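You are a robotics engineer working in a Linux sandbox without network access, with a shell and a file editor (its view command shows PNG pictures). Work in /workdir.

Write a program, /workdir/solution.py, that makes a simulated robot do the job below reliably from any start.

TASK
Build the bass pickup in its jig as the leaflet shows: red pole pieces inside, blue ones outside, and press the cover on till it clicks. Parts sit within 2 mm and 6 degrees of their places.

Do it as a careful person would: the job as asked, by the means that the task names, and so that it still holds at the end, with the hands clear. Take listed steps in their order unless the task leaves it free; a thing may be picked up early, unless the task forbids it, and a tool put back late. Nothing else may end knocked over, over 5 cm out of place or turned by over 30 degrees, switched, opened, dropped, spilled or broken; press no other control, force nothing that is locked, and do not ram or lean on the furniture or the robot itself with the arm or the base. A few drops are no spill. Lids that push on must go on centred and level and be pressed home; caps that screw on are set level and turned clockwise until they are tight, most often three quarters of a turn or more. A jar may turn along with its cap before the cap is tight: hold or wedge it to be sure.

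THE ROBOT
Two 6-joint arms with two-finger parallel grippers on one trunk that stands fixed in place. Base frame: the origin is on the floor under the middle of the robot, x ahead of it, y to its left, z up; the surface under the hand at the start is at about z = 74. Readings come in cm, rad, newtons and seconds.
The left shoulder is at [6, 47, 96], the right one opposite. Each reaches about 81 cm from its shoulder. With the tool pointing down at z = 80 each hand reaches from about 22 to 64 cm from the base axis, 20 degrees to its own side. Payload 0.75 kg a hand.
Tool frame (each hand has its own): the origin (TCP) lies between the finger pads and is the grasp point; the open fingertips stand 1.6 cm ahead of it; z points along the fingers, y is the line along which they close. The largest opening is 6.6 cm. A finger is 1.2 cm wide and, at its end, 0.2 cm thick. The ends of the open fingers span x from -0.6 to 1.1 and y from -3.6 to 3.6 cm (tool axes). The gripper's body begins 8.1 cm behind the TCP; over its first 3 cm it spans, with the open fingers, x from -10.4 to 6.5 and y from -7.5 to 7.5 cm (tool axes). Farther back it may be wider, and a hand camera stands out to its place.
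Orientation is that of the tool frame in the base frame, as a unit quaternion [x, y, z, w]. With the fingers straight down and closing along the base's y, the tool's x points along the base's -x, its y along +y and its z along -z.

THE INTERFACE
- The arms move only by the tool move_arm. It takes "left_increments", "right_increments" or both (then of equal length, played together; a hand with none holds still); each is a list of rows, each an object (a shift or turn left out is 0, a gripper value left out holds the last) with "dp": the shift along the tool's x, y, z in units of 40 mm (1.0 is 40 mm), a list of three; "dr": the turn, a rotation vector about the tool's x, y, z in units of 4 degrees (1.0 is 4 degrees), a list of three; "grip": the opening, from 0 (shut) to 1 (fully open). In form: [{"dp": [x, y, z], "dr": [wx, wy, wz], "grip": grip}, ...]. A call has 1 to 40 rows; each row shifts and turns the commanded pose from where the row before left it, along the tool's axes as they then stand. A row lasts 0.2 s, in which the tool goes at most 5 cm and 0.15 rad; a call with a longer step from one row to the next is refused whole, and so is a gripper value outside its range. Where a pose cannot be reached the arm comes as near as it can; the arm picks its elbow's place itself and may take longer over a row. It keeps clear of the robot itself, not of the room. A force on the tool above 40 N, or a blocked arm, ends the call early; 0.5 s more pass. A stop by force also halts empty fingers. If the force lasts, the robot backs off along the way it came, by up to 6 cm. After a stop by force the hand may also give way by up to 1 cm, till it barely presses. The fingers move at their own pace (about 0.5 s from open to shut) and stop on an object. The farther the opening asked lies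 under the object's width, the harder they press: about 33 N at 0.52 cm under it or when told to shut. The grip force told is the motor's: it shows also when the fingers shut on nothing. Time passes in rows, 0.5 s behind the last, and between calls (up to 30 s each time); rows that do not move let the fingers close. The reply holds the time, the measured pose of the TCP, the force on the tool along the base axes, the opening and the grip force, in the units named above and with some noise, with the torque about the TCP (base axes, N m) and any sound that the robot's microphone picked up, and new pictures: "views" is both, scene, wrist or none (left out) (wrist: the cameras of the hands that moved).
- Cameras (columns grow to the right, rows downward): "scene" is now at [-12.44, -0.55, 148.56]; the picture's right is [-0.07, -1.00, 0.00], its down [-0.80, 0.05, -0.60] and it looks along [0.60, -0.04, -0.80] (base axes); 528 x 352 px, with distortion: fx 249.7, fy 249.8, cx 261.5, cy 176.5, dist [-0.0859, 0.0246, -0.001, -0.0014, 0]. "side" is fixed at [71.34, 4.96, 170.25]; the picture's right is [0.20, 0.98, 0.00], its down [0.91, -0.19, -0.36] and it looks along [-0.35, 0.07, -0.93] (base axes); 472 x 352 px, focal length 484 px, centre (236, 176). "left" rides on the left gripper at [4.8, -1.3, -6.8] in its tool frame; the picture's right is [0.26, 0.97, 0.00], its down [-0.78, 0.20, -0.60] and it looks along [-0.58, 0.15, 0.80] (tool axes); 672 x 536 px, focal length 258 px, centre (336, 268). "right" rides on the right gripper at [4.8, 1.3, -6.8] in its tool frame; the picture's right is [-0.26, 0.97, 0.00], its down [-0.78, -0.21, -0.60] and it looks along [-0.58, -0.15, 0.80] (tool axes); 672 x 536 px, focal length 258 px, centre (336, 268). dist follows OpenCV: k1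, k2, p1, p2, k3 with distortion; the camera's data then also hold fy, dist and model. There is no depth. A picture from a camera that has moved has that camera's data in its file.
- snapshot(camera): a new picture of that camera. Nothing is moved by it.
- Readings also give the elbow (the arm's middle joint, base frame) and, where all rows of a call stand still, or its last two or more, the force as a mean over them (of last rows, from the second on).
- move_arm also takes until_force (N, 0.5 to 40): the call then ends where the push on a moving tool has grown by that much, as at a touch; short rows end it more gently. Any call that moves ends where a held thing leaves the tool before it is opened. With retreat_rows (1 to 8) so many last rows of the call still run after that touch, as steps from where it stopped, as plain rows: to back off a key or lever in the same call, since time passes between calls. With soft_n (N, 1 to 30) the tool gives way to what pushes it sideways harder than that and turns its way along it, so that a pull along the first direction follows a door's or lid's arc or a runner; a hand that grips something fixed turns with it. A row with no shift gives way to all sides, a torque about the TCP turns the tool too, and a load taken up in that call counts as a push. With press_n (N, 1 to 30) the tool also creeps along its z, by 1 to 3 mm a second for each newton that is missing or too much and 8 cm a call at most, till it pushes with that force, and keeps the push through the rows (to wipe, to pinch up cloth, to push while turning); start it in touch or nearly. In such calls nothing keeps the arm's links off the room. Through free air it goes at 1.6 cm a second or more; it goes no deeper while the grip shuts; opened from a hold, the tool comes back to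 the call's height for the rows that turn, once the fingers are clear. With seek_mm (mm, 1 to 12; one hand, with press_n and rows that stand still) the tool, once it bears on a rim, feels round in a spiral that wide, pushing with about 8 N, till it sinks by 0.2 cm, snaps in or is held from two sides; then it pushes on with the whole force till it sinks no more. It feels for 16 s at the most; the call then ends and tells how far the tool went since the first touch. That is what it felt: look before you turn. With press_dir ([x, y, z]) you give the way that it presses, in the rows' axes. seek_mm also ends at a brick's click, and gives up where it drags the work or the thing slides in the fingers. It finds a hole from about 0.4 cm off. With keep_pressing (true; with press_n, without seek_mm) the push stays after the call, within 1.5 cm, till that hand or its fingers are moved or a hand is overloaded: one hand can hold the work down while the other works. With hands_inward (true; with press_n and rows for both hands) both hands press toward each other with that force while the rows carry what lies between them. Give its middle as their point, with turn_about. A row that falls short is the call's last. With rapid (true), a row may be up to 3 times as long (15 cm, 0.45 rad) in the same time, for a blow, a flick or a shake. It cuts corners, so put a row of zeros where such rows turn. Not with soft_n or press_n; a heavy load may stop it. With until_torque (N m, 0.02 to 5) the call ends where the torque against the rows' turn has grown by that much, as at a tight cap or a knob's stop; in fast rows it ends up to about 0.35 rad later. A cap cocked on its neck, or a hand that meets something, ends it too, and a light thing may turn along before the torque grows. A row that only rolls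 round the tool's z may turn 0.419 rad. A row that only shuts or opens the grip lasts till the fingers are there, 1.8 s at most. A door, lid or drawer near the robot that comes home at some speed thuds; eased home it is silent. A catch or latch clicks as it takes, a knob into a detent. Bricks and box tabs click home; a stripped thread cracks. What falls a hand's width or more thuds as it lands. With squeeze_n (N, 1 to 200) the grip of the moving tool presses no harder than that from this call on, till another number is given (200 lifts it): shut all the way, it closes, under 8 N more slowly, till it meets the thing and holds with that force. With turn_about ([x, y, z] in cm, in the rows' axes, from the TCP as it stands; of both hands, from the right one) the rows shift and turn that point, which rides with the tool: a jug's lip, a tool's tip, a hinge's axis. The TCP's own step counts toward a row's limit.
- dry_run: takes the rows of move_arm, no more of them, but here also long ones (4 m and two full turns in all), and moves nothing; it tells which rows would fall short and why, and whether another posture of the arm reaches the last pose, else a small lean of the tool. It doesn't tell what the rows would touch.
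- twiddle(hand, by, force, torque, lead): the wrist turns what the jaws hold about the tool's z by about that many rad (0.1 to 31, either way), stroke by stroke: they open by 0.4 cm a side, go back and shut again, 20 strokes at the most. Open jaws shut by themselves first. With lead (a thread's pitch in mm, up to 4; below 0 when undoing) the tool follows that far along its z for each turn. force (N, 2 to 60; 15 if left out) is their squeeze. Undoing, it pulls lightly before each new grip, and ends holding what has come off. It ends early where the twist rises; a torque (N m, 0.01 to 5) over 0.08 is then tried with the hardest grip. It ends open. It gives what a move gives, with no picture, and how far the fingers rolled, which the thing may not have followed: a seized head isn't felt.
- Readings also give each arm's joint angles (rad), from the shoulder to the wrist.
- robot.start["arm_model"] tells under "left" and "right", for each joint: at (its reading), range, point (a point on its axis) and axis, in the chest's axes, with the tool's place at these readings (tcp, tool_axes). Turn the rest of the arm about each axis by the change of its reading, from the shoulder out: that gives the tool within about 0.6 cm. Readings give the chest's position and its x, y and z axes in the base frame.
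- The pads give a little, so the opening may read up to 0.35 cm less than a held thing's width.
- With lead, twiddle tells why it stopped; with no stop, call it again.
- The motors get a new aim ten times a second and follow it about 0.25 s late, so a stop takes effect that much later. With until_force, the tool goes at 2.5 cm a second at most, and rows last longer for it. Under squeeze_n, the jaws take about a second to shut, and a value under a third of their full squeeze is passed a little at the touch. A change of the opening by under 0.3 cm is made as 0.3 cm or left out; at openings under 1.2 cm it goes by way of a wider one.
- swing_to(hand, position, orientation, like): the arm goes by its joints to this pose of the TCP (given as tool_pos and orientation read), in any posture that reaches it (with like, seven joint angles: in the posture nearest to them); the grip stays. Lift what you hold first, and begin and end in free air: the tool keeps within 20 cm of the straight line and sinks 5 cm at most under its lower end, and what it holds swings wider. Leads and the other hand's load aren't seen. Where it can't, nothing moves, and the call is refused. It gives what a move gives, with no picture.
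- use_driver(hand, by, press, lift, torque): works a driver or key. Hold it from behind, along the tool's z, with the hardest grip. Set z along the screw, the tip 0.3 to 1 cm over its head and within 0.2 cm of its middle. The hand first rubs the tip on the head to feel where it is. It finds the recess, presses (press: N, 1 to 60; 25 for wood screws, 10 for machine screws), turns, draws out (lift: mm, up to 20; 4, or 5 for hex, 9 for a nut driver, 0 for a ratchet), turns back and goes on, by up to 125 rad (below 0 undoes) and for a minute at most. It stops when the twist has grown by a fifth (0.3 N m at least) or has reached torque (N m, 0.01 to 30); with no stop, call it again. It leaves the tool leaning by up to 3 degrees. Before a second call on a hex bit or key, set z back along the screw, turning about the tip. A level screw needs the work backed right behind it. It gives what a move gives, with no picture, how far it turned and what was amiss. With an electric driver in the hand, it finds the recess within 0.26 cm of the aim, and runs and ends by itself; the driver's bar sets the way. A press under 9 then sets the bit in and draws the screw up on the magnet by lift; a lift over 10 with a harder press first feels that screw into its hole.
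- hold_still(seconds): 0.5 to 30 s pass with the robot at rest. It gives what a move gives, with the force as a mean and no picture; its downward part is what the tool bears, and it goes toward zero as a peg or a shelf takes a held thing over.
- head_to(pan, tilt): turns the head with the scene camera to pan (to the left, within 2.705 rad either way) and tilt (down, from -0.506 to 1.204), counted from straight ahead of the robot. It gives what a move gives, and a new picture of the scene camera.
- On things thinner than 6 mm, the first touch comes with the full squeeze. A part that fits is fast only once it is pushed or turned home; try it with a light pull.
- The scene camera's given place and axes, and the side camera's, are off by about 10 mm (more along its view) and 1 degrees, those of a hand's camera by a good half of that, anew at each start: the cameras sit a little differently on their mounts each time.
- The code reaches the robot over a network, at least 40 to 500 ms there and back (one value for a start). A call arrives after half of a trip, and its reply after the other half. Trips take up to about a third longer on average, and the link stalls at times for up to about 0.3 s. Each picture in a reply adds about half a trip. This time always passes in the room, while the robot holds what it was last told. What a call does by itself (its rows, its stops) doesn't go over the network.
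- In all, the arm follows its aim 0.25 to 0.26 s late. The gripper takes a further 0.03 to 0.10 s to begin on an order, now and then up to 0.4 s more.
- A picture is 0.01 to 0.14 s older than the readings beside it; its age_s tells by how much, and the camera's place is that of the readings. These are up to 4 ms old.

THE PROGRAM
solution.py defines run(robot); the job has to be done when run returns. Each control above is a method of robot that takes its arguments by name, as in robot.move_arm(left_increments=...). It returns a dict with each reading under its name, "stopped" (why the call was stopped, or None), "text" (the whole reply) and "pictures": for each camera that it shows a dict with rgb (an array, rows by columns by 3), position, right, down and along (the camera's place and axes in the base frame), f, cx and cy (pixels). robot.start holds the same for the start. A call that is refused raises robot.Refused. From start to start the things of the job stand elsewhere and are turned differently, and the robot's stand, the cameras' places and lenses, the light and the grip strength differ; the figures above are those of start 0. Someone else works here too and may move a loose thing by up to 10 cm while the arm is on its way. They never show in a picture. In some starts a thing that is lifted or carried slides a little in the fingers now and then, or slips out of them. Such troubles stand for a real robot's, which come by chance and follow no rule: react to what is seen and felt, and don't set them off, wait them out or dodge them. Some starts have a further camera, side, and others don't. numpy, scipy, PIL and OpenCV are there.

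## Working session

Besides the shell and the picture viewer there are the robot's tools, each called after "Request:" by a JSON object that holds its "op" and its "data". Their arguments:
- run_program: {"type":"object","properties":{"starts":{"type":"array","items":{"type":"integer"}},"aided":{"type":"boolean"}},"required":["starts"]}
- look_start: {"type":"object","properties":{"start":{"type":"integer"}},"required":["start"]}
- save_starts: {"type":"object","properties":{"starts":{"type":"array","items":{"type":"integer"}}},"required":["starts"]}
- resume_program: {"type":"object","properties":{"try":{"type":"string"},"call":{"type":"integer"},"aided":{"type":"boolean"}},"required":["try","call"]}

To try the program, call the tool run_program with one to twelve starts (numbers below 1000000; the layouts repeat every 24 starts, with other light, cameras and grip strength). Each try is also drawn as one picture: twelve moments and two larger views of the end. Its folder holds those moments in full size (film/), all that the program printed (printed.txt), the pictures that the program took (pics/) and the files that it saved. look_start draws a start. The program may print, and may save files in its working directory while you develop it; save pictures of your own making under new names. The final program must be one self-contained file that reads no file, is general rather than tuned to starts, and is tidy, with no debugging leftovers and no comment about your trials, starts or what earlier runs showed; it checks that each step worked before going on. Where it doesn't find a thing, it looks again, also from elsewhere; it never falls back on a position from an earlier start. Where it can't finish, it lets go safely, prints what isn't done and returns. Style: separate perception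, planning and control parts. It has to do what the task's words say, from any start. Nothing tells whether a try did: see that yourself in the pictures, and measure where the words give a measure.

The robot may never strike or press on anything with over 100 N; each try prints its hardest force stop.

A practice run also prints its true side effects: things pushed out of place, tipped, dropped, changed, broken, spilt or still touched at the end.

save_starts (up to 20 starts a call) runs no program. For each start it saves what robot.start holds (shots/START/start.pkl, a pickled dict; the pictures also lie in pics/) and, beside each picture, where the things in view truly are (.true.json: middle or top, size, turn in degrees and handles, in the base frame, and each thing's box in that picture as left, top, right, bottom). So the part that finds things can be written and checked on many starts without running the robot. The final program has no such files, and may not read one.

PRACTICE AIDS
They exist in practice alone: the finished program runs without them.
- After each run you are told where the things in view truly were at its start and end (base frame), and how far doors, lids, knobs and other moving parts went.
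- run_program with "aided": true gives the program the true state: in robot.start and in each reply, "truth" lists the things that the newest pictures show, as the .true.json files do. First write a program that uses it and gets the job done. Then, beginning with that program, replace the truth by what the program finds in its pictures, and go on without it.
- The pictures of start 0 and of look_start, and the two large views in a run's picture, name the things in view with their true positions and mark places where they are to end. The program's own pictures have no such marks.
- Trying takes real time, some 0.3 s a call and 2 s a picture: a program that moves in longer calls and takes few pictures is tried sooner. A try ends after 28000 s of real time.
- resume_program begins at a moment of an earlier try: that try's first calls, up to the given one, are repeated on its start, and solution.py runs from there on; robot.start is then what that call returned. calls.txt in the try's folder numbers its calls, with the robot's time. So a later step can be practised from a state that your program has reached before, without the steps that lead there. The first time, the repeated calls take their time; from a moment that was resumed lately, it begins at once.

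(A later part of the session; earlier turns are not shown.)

```bash
cd /workdir; for s in 61 49 87 89 92 94 95 75 82 72; do echo == $s; grep -E "PRINT|STOP|END|None|located|seating|grip|plate|reach" runs/031_start$s/dev.txt | cut -c1-200; done; grep -E "PLAN|fitted" runs/031_start89/dev.txt; ls runs/031_start89/film
```

```text
== 61
PRINT 518 The pickup is built and its cover has clicked home.
END 519 17:28:07 cpu 36 mem 275
== 49
  located 282 [1.0 0.1 -0.0|0.0 0.0 -0.0] covo(52.5,-18.4) blup(42.4,43.1) blup(35.9,16.4) blup(29.1,10.6) blup(59.4,28.1) redp(62.2,15.4)
  plate True [-0.2 1.2 -1.0|-0.3 -0.0 -0.2]
PRINT 598 The pickup is built and its cover has clicked home.
END 599 17:29:55 cpu 39 mem 263
== 87
  located 64 [0.0 0.0 0.0|0.0 0.0 0.0] redp(41.7,2.4) blac(20.0,-25.2) blup(52.9,-10.6) crec(45.2,-9.3) covo(61.3,-31.7) redp(42.1,33.9) redp(33.0,17.6) blup(40.5,13.6) redp(64.1,24.5) blup(64.1,31.4)
PRINT 64 Trying again: the blue pole is not where it was.
PRINT 66 Trying again: no black coil is in reach.
  located 75 [2.8 2.3 3.5|-0.3 -0.7 0.2] 
  plate True [1.4 0.3 -0.8|-0.1 -0.1 0.1]
  plate True [1.1 1.0 -0.8|-0.5 0.1 -0.1]
  plate True [1.2 0.4 -0.9|-0.5 0.1 -0.1]
  plate True [1.5 0.1 -0.7|0.1 -0.2 0.2]
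PRINT 883 The pickup is built and its cover has clicked home.
END 884 17:44:42 cpu 303 mem 273
== 89
  located 52 [0.2 -0.7 4.1|0.4 -0.1 0.2] 
  plate True [0.8 -1.4 0.0|0.1 -0.0 0.8]
  plate True [0.5 -1.1 -0.8|0.3 -0.1 -0.1]
PRINT 579 The pickup is built and its cover has clicked home.
END 580 17:27:31 cpu 40 mem 257
== 92
  located 68 [-18.7 -1.3 0.2|0.1 0.5 -0.2] 
  seating (np.float64(2.999999920151378), np.float64(0.06999999999999999))
  plate True [1.4 0.1 0.6|0.1 0.1 0.7]
  plate True [1.2 1.0 -0.6|-0.6 -0.1 -0.0]
  plate True [1.2 0.9 -0.3|-0.1 -0.1 0.3]
  seating (np.float64(1.9999998796735416), np.float64(0.06999999999999999))
PRINT 665 The pickup is built and its cover has clicked home.
END 666 17:31:17 cpu 37 mem 283
== 94
  located 604 [-4.1 -1.5 5.5|3.2 90.0 3.2] 
PRINT 604 Trying again: the blue pole needs another grasp.
PRINT 732 The pickup is built and its cover has clicked home.
END 733 17:41:23 cpu 46 mem 254
== 95
  plate True [1.0 1.1 -0.4|-0.4 -0.2 -0.2]
PRINT 577 The pickup is built and its cover has clicked home.
END 578 17:29:55 cpu 37 mem 267
== 75
  located 61 [0.0 0.0 0.0|0.0 0.0 -0.0] redp(58.3,6.6) blup(59.9,16.7) blup(49.0,30.2) blup(43.8,22.2) blup(42.8,18.5) redp(44.3,5.8) crec(44.8,-16.0) covo(40.2,-30.7) redp(37.0,-7.2) redp(36.1,22.0)
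PRINT 61 Trying again: the black coil is not where it was.
PRINT 567 The pickup is built and its cover has clicked home.
END 568 17:30:08 cpu 43 mem 257
== 82
  plate True [-1.3 -0.6 -0.6|0.5 0.0 -0.4]
PRINT 678 The pickup is built and its cover has clicked home.
END 679 17:37:13 cpu 46 mem 258
== 72
  located 137 [0.4 1.2 0.6|-0.3 -0.0 0.0] redp(47.1,-1.0) blup(44.1,4.5) covo(54.4,-17.3) redp(41.3,-0.1) blup(41.3,17.4) redp(40.3,8.5,L) redp(38.0,12.4) blup(59.5,14.4) blup(49.8,46.2) crec(40.2,-11
  held 391 None
PRINT 391 Trying again: the red pole sits badly in the fingers.
PRINT 785 The pickup is built and its cover has clicked home.
END 786 17:36:07 cpu 45 mem 264
PLAN 49 black coil [ 57.27 -33.95] seat R  lean -39 off 0.0 cost 4.2 span 49.7 57.9 (0.3s)
  fitted 83 black coil [0.3 0.1 0.1|2.9 0.2 -0.1]
PLAN 83 cream coil [59.83 18.00] seat L  lean -33 off 0.0 cost 4.6 span 57.2 57.0 (0.9s)
  fitted 121 cream coil [0.4 0.1 -0.6|-0.6 -0.7 1.1]
PLAN 121 red pole [40.78 10.56] seat L  lean -30 off 0.0 cost 1.2 span 54.1 56.7 (0.2s)
  fitted 161 red pole [-0.2 0.1 0.1|-0.0 0.0 -0.0]
PLAN 161 red pole [36.91 -0.67] seat R  lean -30 off 0.0 cost 1.2 span 56.1 56.9 (0.4s)
  fitted 201 red pole [-0.0 0.0 0.1|-0.0 -0.0 -0.0]
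PLAN 201 red pole [52.53 25.48] seat L  lean -24 off 0.0 cost 0.8 span 55.1 56.8 (0.1s)
  fitted 253 red pole [0.0 0.0 -1.2|-0.0 -0.0 0.0]
PLAN 253 red pole [ 52.05 -12.86] seat R  lean -24 off 0.0 cost 0.7 span 54.4 56.7 (0.1s)
  fitted 295 red pole [0.1 -0.1 -0.7|-0.0 0.0 0.0]
PLAN 295 blue pole [42.39 21.22] seat L  lean -24 off 0.0 cost 3.3 span 52.3 56.8 (1.2s)
  fitted 336 blue pole [-0.4 -0.3 0.1|-0.0 -0.0 -0.0]
PLAN 336 blue pole [44.30 -5.58] seat R  lean -24 off 0.0 cost 3.3 span 55.1 56.7 (1.0s)
  fitted 393 blue pole [-0.0 -0.0 0.2|-0.0 -0.0 -0.0]
PLAN 393 blue pole [60.64  7.50] seat L  lean -30 off 0.0 cost 3.8 span 57.2 53.8 (0.8s)
  fitted 431 blue pole [0.2 0.3 0.4|0.0 0.0 0.0]
PLAN 431 blue pole [48.02 26.01] [38.00  0.00] L  lean -45 off 0.1 cost 6.3 span 44.0 48.5 (1.2s)
PLAN 462 blue pole [37.99 -0.07] seat R  lean -18 off 0.0 cost 3.1 span 54.7 57.2 (1.1s)
  fitted 505 blue pole [0.0 -0.1 -0.5|0.0 0.0 0.0]
PLAN 505 cover [ 45.43 -21.48] seat R  lean -27 off 0.0 cost 2.6 span 57.2 58.9 (0.1s)
  fitted 560 cover [0.1 0.4 1.9|1.7 -0.0 0.4]
00_0s.png
01_32s.png
02_65s.png
03_118s.png
04_168s.png
05_212s.png
06_263s.png
07_327s.png
08_404s.png
09_577s.png
10_717s.png
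11_869s.png
```

View /workdir/runs/031_start89/film.png

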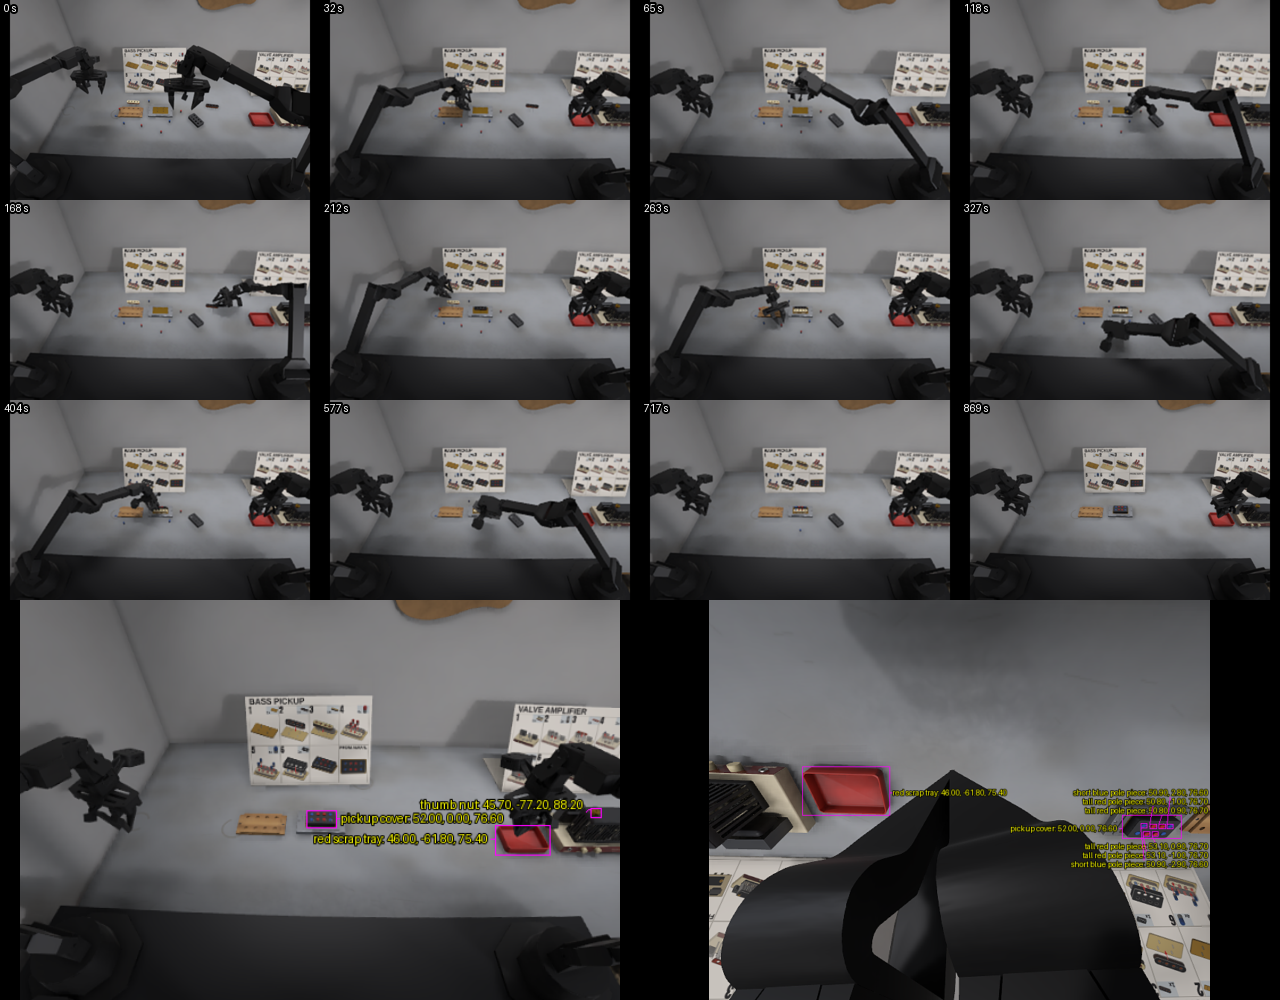

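```bash
cd /workdir; grep -vE "lower|checkpoint" runs/031_start87/dev.txt | head -40 | cut -c1-330; echo; grep -vE "lower|checkpoint" runs/031_start94/dev.txt | grep -A12 -B8 "PRINT 604" | cut -c1-300; echo;  grep -vE "checkpoint" runs/031_start72/dev.txt | head -62 | cut -c1-300; echo; grep -vE "lower|checkpoint" runs/031_start75/dev.txt | head -9 | cut -c1-300; grep -vE "lower|checkpoint" runs/031_start92/dev.txt | head -7 | cut -c1-300
```

```text
cal left 10 [ 0.00 -0.18  0.12 -3.62 -1.46 -2.24] [56.73  3.64 75.70] -91.1 [6 1 3 1 2 1 1 3 2 1]
cal right 9 [-0.48  0.15  0.00 -1.86  2.08 -1.35] [57.00  3.98 75.70] -90.8 [3 1 2 4 2 2 2 3 2]
search 11 calls 44 62 missing [] redp(41.7,2.4) blac(20.0,-25.2) blup(52.9,-10.6) crec(45.2,-9.3) covo(61.3,-31.7) redp(42.1,33.9) redp(33.0,17.6) blup(40.5,13.6) redp(64.1,24.5) blup(64.1,31.4) blup(64.4,2.0) leaflet [72.67 17.00] rack [56.13 22.42]
PLAN 62 clearing [64.36  2.01] [36.00  0.00] L  lean 51 off 0.0 cost 7.7 span 57.7 49.3 (0.7s)
  located 64 [0.0 0.0 0.0|0.0 0.0 0.0] redp(41.7,2.4) blac(20.0,-25.2) blup(52.9,-10.6) crec(45.2,-9.3) covo(61.3,-31.7) redp(42.1,33.9) redp(33.0,17.6) blup(40.5,13.6) redp(64.1,24.5) blup(64.1,31.4)
PRINT 64 Trying again: the blue pole is not where it was.
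search 1 calls 64 66 missing [] redp(41.6,2.4) blac(20.0,-25.2) blup(52.7,-9.9,L) crec(45.2,-9.3) covo(61.3,-31.7) redp(42.1,33.9) redp(33.0,17.6) blup(40.5,13.6) redp(64.1,24.5) blup(64.1,31.4) blup(66.0,8.8,L) leaflet [72.67 17.00] rack [56.13 22.42]
PLAN none black coil redp(41.6,2.4) blac(20.0,-25.2) blup(52.7,-9.9,L) crec(45.2,-9.3) covo(61.3,-31.7) redp(42.1,33.9) redp(33.0,17.6) blup(40.5,13.6) redp(64.1,24.5) blup(64.1,31.4) blup(66.0,8.8,L)
PRINT 66 Trying again: no black coil is in reach.
search 1 calls 66 73 missing [] redp(41.6,2.4) blup(52.7,-9.9,L) crec(45.4,-9.4) covo(61.3,-31.7) redp(42.2,34.0) redp(33.0,17.6) blup(40.5,13.6) redp(64.3,24.4) blup(64.1,31.4) blup(66.0,8.8,L) blac(67.3,17.4) leaflet [72.67 17.00] rack [56.13 22.42]
PLAN 73 black coil [67.27 17.39] [32.00  3.00] L skew 20 lean -42 off 1.0 cost 7.5 span 57.9 45.8 (0.6s)
  located 75 [2.8 2.3 3.5|-0.3 -0.7 0.2] 
  held 88 [-3.4 -1.1 -1.0|0.2 0.1 0.9]
PLAN 101 black coil [32.06  2.83] seat L  lean -45 off 2.0 cost 6.0 span 45.7 58.4 (0.0s)
  held 122 [0.3 -0.3 -0.1|-0.4 -0.2 -1.4]
  held 149 [0.1 -0.1 0.1|0.0 -0.2 0.1]
  held 160 [-0.0 0.0 -0.1|0.1 -0.1 -0.0]
  fitted 164 black coil [-0.1 -0.0 0.3|-0.6 0.5 0.1]
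PLAN 164 cream coil [45.39 -9.40] [32.00  0.00] R  lean -6 off 0.0 cost 0.0 span 55.0 56.3 (1.1s)
  held 178 [-1.3 -0.2 0.9|-0.0 0.3 -0.0]
PLAN 199 cream coil [32.09  0.22] seat L  lean -39 off 0.0 cost 5.5 span 48.3 58.0 (0.3s)
  held 218 [1.2 -0.6 -0.4|-0.1 0.3 -0.1]
  held 233 [1.0 0.1 -0.0|-0.0 -4.4 -0.3]
  fitted 237 cream coil [0.2 0.3 -0.5|1.0 -0.6 -0.1]
PLAN 237 red pole [41.58  2.57] seat L  lean -30 off 0.0 cost 1.2 span 53.9 56.9 (0.1s)
  held 255 [0.5 -0.6 0.4|-0.0 0.7 0.0]
  held 278 [-0.4 -0.2 0.5|-0.0 1.6 -0.0]
  held 293 [0.2 0.1 0.4|0.0 -0.9 0.0]
  fitted 297 red pole [0.0 0.2 0.6|-0.0 0.0 -0.0]
PLAN 297 red pole [42.22 33.96] seat L  lean -42 off 0.0 cost 2.9 span 52.8 57.7 (0.3s)
  held 320 [1.1 -0.5 0.3|0.2 -1.9 0.1]
  held 345 [-0.0 -0.2 0.1|-0.1 0.1 -0.0]
  held 365 [0.2 -0.1 -0.2|-0.0 0.4 -0.0]
  fitted 369 red pole [0.3 -0.0 0.6|-0.0 -0.0 -0.0]
PLAN 369 red pole [32.91 17.66] seat L  lean -24 off 0.0 cost 0.8 span 46.5 56.9 (0.1s)
  held 385 [0.5 -0.5 -0.8|0.0 -0.4 0.0]
  held 416 [-0.1 0.1 -0.4|0.0 0.2 0.0]
  held 447 [-0.1 0.2 -0.0|0.0 0.6 -0.0]
  held 457 [-0.1 -0.0 0.3|0.0 0.3 0.0]
  fitted 461 red pole [-0.1 -0.1 -0.9|0.0 -0.0 0.0]

  held 546 [0.1 0.0 -0.2|0.0 -0.2 0.0]
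  fitted 550 blue pole [-0.4 -0.5 -0.5|0.0 -0.0 -0.0]
PLAN 550 blue pole [ 49.57 -11.35] seat R  lean -33 off 0.0 cost 5.3 span 56.5 57.5 (0.8s)
  held 579 [-2.0 0.4 -1.8|0.1 0.1 -0.0]
  held 597 [-0.7 0.1 0.7|0.1 2.6 0.0]
  fitted 601 blue pole [-0.1 -0.3 -0.3|0.0 -0.0 0.0]
PLAN 601 blue pole [57.03 18.45] [38.00  0.93] L  lean -75 off -0.2 cost 7.9 span 54.8 52.1 (1.8s)
  located 604 [-4.1 -1.5 5.5|3.2 90.0 3.2] 
PRINT 604 Trying again: the blue pole needs another grasp.
PLAN 604 blue pole [57.54 18.71] seat L  lean -36 off 0.0 cost 5.1 span 53.9 57.9 (0.6s)
  held 621 [0.2 -0.6 -1.2|-0.0 1.7 -0.0]
  held 647 [0.0 -0.0 0.9|-0.0 0.7 -0.0]
  fitted 651 blue pole [-0.0 -0.1 -0.1|0.0 -0.0 0.0]
PLAN 651 cover [ 62.62 -19.60] seat R  lean -36 off 0.0 cost 2.0 span 57.6 57.0 (0.1s)
  held 675 [-1.2 0.3 -0.0|-0.2 1.0 0.3]
  held 711 [-0.4 0.0 0.2|-0.4 0.4 0.3]
  fitted 715 cover [-0.2 0.1 0.6|0.2 0.7 -0.0]
  TEXT 730 heard: snap
  bear 726 5 True 2,0,-0.3/3,-0,10 3,0,-0.5/4,0,12 3,0,-0.9/2,1,16 3,0,-1.7/-2,2,19 1,0,-1.0/-8,-1,3
PRINT 732 The pickup is built and its cover has clicked home.
END 733 17:41:23 cpu 46 mem 254

cal left 9 [-0.00 -0.30  0.48  0.01  0.11 -2.41] [51.83  9.94 75.70] -90.0 [2 3 1 1 1 1 2 1 1]
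cal right 9 [-1.47 -0.85  0.49  4.06  0.19 -0.68] [52.10 10.28 75.70] -89.8 [2 2 1 3 2 3 3 4 1]
search 11 calls 46 56 missing [] redp(47.1,-1.0) blup(44.0,4.2) covo(54.5,-17.4) blac(44.7,-20.2) redp(41.7,-0.3) blup(41.3,17.4) redp(40.3,8.5,L) crec(40.3,-11.9) redp(41.2,5.7,L) redp(38.0,12.4) blup(59.5,14.4) blup(49.8,46.2) leaflet [63.57 16.46] rack [50.89 28.52]
PLAN 56 black coil [ 44.69 -20.24] [32.00 -3.00] R  lean -6 off 0.0 cost 0.0 span 47.0 53.4 (0.4s)
  lower 61 0.05 9 p0.1,-0.1,0.6
  held 73 [-0.7 0.9 -1.4|0.3 -1.3 0.3]
  lower 74 -0.10 18 n0.4,-0.3,0.1
PLAN 93 black coil [32.05 -2.98] seat L  lean -12 off 0.0 cost 0.2 span 51.9 57.0 (0.0s)
  lower 98 0.05 17 p-0.5,0.2,-0.6
  held 118 [1.5 -0.4 -0.2|-0.0 0.3 -0.2]
  lower 119 0.07 11 n0.7,-0.7,16.6 n-0.8,-0.9,12.6 n-1.6,0.1,9.3 n-1.4,0.3,6.2 p-1.2,0.4,4.7 p-0.3,0.6,3.8 p0.1,0.7,1.8 p0.1,0.7,1.6 p0.1,0.7,1.4 p0.1,0.7,1.1
  held 130 [0.0 -0.0 0.0|-0.0 0.1 0.0]
  fitted 134 black coil [-0.1 -0.3 -0.5|-0.9 0.2 -0.1]
PLAN 134 cream coil [ 40.19 -11.91] [32.00 -3.00] R  lean -6 off 0.0 cost 0.0 span 50.8 53.4 (1.9s)
  located 137 [0.4 1.2 0.6|-0.3 -0.0 0.0] redp(47.1,-1.0) blup(44.1,4.5) covo(54.4,-17.3) redp(41.3,-0.1) blup(41.3,17.4) redp(40.3,8.5,L) redp(38.0,12.4) blup(59.5,14.4) blup(49.8,46.2) crec(40.2,-11.8)
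  lower 139 0.05 12 p0.3,-0.2,0.8
  held 154 [0.2 1.0 -0.4|0.5 -0.6 0.1]
  lower 155 -0.10 12 n0.6,-0.9,0.9
PLAN 168 cream coil [32.11 -2.99] seat L  lean -6 off 0.0 cost 3.0 span 54.0 56.5 (0.6s)
  lower 173 0.05 10 p-1.8,-0.3,-0.9
  held 186 [1.1 -0.4 0.2|-0.1 0.8 0.3]
  lower 187 0.63 21 n0.1,0.8,15.5 n-0.4,-0.5,13.7 n-0.8,-0.7,12.1 n-0.1,-0.5,11.6 n0.4,0.0,9.4 p0.4,-0.1,9.4 p0.6,0.0,9.4 n0.8,-0.0,9.4 n1.0,0.0,9.3 n1.1,-0.1,9.4 n1.8,0.0,9.5 n1.7,-0.1,9.5 n1.7,-0.1,9.5 n1.8,0.0,9.4 n1.8,-0.0,9.4 n1.6,-0.1,9.4 n1.6,-0.1,9.3 n2.1,-0.1,9.2 n2.2,-0.0,9.2 n2.2,-0.1,9.1
  held 210 [0.1 0.1 0.3|0.0 -0.1 -0.2]
  lower 211 0.66 11 n-0.6,-0.2,13.8 n0.5,0.2,12.5 p2.0,-0.5,12.6 n0.6,-0.3,11.6 n0.6,0.5,11.5 n0.5,0.8,11.3 n0.5,0.7,11.2 n0.0,0.9,9.9 n-0.5,0.2,8.3 n-0.3,0.9,6.9
  held 222 [0.0 -0.1 -0.1|-0.3 -0.5 -0.1]
  fitted 226 cream coil [-0.1 0.2 0.4|0.0 0.3 0.0]
PLAN 226 red pole [41.30 -0.08] seat L  lean -9 off 0.0 cost 0.1 span 55.9 56.6 (0.1s)
  lower 230 0.05 10 p-0.2,0.7,0.5
  held 244 [1.9 -0.2 -0.2|0.0 -0.3 0.0]
  lower 245 0.40 24 n-1.4,0.1,17.3 n0.2,0.3,15.7 p0.6,0.3,15.5 n0.7,0.3,15.4 n0.5,0.2,14.4 n0.4,0.2,14.2 p0.2,0.1,14.1 p0.2,0.2,13.3 p0.3,0.1,13.0 p0.3,0.2,12.9 p0.3,0.2,12.8 n0.4,0.1,12.8 n1.2,0.3,12.7 n1.2,0.3,12.7 n1.7,0.5,12.6 n1.6,0.4,12.6 n1.7,0.6,12.5 n1.6,0.5,12.5 n1.4,0.5,12.4 n1.4,0.4,12.3
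  held 271 [2.7 -0.2 0.1|-0.1 -8.2 -0.0]
  lower 272 0.40 11 n-0.1,-0.2,19.0 n-1.7,0.6,15.7 n-2.0,0.4,13.1 n-0.9,0.4,11.2 n0.3,0.5,8.9 p0.3,0.6,8.6 p0.2,0.5,7.3 p0.3,0.3,5.7 p0.4,0.3,4.6 p0.4,0.3,4.4
  held 283 [1.3 0.4 0.3|0.0 -3.2 -0.0]
  fitted 287 red pole [-0.0 0.1 -0.2|-0.0 0.0 -0.0]
PLAN 287 red pole [41.20  5.48] seat L  lean -15 off 0.0 cost 0.4 span 52.7 57.1 (0.2s)
  lower 291 0.05 6 n-0.9,-0.3,-1.0
  held 300 [0.8 -0.2 0.3|0.0 -0.3 0.0]
  lower 301 0.40 16 n-1.1,-0.3,17.4 n-1.7,-0.3,14.1 n-0.9,-0.1,11.7 n-0.3,0.0,11.7 p0.1,0.0,11.8 p0.3,-0.0,11.8 n1.7,-1.1,11.9 n2.1,-1.4,11.7 n2.5,-2.9,10.6 n1.8,-2.4,7.1 p1.9,-2.4,7.1 p1.9,-2.4,7.1 p2.0,-2.3,6.9 n1.9,-2.4,6.9 n1.9,-2.4,6.9
  held 317 [0.7 0.7 0.1|0.0 -1.4 0.0]
  fitted 321 red pole [0.0 0.1 -0.1|0.0 -0.0 -0.0]
PLAN 321 red pole [38.18 12.44] seat L  lean -6 off 0.0 cost 0.0 span 49.0 56.2 (0.1s)
  lower 325 0.05 15 p0.2,-0.4,-0.3
  held 343 [0.3 -0.2 -0.6|0.2 -0.3 0.0]
  lower 344 0.40 27 n0.1,-0.6,19.1 n-0.3,-0.6,18.5 n0.7,0.4,18.1 n0.6,0.5,17.9 n-0.0,0.5,16.8 p0.0,0.5,16.3 n0.8,-0.2,16.2 n-0.4,-0.3,13.7 n-0.6,-0.3,13.5 n-0.7,-0.3,13.2 n-0.9,-0.3,13.2 n-0.5,0.4,11.9 n-0.5,0.4,11.9 n0.3,0.1,11.9 n1.0,-0.4,12.0 n2.6,-1.6,12.0 n3.0,-2.1,11.9 n2.9,-2.1,11.6 n2.8,-2.1
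  held 371 [2.5 0.2 -0.2|-0.2 -6.8 -0.0]
  fitted 375 red pole [0.1 -0.5 1.4|0.0 0.0 -0.0]
PLAN 375 red pole [47.41 -0.95] seat L  lean -18 off 0.0 cost 0.5 span 57.1 54.6 (0.1s)
  lower 379 0.05 9 n-1.2,-0.6,-0.2
  held 391 None
PRINT 391 Trying again: the red pole sits badly in the fingers.
  held 393 [1.5 -0.1 -0.1|0.1 -0.4 0.0]
  held 396 [0.1 -0.0 -0.3|0.1 0.2 0.0]
  lower 397 -0.10 14 n1.2,-0.1,-0.3
PLAN 412 red pole [38.05 -0.10] seat L  lean -6 off 0.0 cost 0.7 span 56.1 56.6 (0.2s)
  lower 416 0.05 7 n-1.7,-0.8,-1.0
  held 427 [1.3 -0.4 -0.0|0.1 -0.3 0.0]
  lower 428 0.40 12 n-0.1,0.4,18.4 n-1.0,-0.7,15.9 n-0.2,-0.5,15.7 n-0.5,0.3,12.6 n-0.0,0.5,12.3 p0.0,0.4,12.2 p-0.1,0.3,11.8 n-0.3,0.2,8.7 p-0.7,0.2,6.4 p-0.2,0.2,5.9 p-0.4,0.2,3.7
  held 440 [0.2 0.1 -0.2|0.0 -0.3 0.0]
  fitted 444 red pole [0.1 0.0 -0.5|-0.0 0.0 0.0]
PLAN 444 blue pole [44.20  4.29] seat L  lean -6 off 0.0 cost 2.7 span 55.9 56.4 (1.6s)
  lower 448 0.05 10 n1.0,-0.1,0.8
  held 461 [1.0 -0.2 0.3|0.0 0.3 0.0]

cal left 9 [ 0.00 -0.11  0.13 -0.44  1.15 -0.54] [51.36 -0.15 75.70] -90.4 [1 2 1 1 1 1 1 2 2]
cal right 9 [-0.39 -0.62  0.41  2.64 -1.19 -1.85] [52.05  0.56 75.70] -89.7 [2 1 1 3 1 1 3 2 1]
search 11 calls 44 58 missing [] redp(58.3,6.6) blup(59.9,16.7) blup(49.0,30.2) blup(43.8,22.2) blup(42.8,18.5) redp(44.3,5.8) crec(44.8,-16.0) covo(40.2,-30.7) blac(62.1,-23.2) redp(37.0,-7.2) redp(36.1,22.0) leaflet [68.15  8.02] rack [50.83 19.07]
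PLAN 58 black coil [ 62.06 -23.19] seat R  lean -36 off 1.0 cost 3.1 span 57.8 58.0 (0.1s)
  located 61 [0.0 0.0 0.0|0.0 0.0 -0.0] redp(58.3,6.6) blup(59.9,16.7) blup(49.0,30.2) blup(43.8,22.2) blup(42.8,18.5) redp(44.3,5.8) crec(44.8,-16.0) covo(40.2,-30.7) redp(37.0,-7.2) redp(36.1,22.0)
PRINT 61 Trying again: the black coil is not where it was.
search 1 calls 61 63 missing [] redp(58.3,6.6) blup(59.9,16.7) blup(49.0,30.2) blup(43.8,22.2) blup(42.8,18.5) redp(44.3,5.8) crec(44.8,-16.0) covo(40.2,-30.7) redp(37.0,-7.2) redp(36.1,22.0) blac(66.6,-29.9) leaflet [68.15  8.02] rack [50.83 19.07]
PLAN 63 black coil [ 66.62 -29.93] [34.00  3.00] R skew -20 lean -27 off 0.0 cost 5.2 span 58.4 48.8 (2.1s)
  held 79 [2.2 -0.1 0.5|-0.5 -0.6 -1.3]
cal left 11 [-0.00  0.02  0.24 -1.43  1.73  0.71] [56.02 -0.45 75.70] -90.4 [2 2 1 3 2 2 5 0 3]
cal right 10 [ 1.18 -0.28  0.36 -1.88 -1.35 -3.50] [56.83  0.36 75.70] -89.2 [3 1 4 1 2 3 1 2 2 2]
search 11 calls 49 65 missing [] redp(42.9,5.6) redp(45.1,0.6) redp(48.7,-8.8) blup(49.1,3.4) blup(51.6,-9.7) covo(52.7,-26.0) blac(36.0,-0.5) crec(55.7,-14.9) blup(34.3,5.0) blup(47.4,25.4) redp(66.8,26.9) leaflet [73.20 -8.81] rack [55.56 18.70]
PLAN 65 black coil [36.01 -0.50] [34.00 -6.00] R  lean -6 off 0.0 cost 0.0 span 53.7 52.3 (0.6s)
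  located 68 [-18.7 -1.3 0.2|0.1 0.5 -0.2] 
  held 95 [-0.6 -0.5 0.0|-0.4 0.2 0.2]
PLAN 105 black coil [34.06 -5.79] seat L  lean -45 off 2.8 cost 7.4 span 52.8 58.4 (0.1s)
```

```bash
cd /workdir && ls && wc -l src/*.py && cat build.sh bd.sh
```

```text
an.py
an10.py
an11.py
an12.py
an13.py
an2.py
an3.py
an4.py
an5.py
an6.py
an7.py
an8.py
an9.py
bd.sh
build.sh
cal3.pkl
cmp.py
coils.pkl
dev.py
dev0.py
dev1.py
devlib.py
devload.py
e1.py
ed.py
ent.py
exp1.py
exp2.py
exp3.py
exp4.py
exp5.py
exp6.py
exp7.py
explib.py
full.py
hd.py
hset.py
ins.py
kin0.py
lay.py
lead.py
lg.py
mall.sh
mk.sh
mock.py
mocks
mont.py
new.pkl
o1.txt
o2.txt
o3.txt
o4.txt
old.pkl
pics
plot.py
pnp3.pkl
runs
shots
sight3.pkl
solution.py
src
src_029
src_030
src_031
start0
tab.py
vis0.py
wall.pkl
   145 src/a_geometry.py
   262 src/b_models.py
   196 src/c_fitting.py
   269 src/d_finding.py
    87 src/e_calibration.py
   222 src/f_bench.py
   485 src/g_planning.py
   237 src/h_control.py
   320 src/i_task.py
  2223 total
#!/bin/bash
# usage: build.sh [extra dev file]
cd /workdir; cat src/[a-z]_*.py $1 > solution.py; python3 -c "import ast;ast.parse(open('solution.py').read())"
#!/bin/bash
cd /workdir; cat devlib.py ${1:-full.py} > dev.py; ./build.sh dev.py
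```

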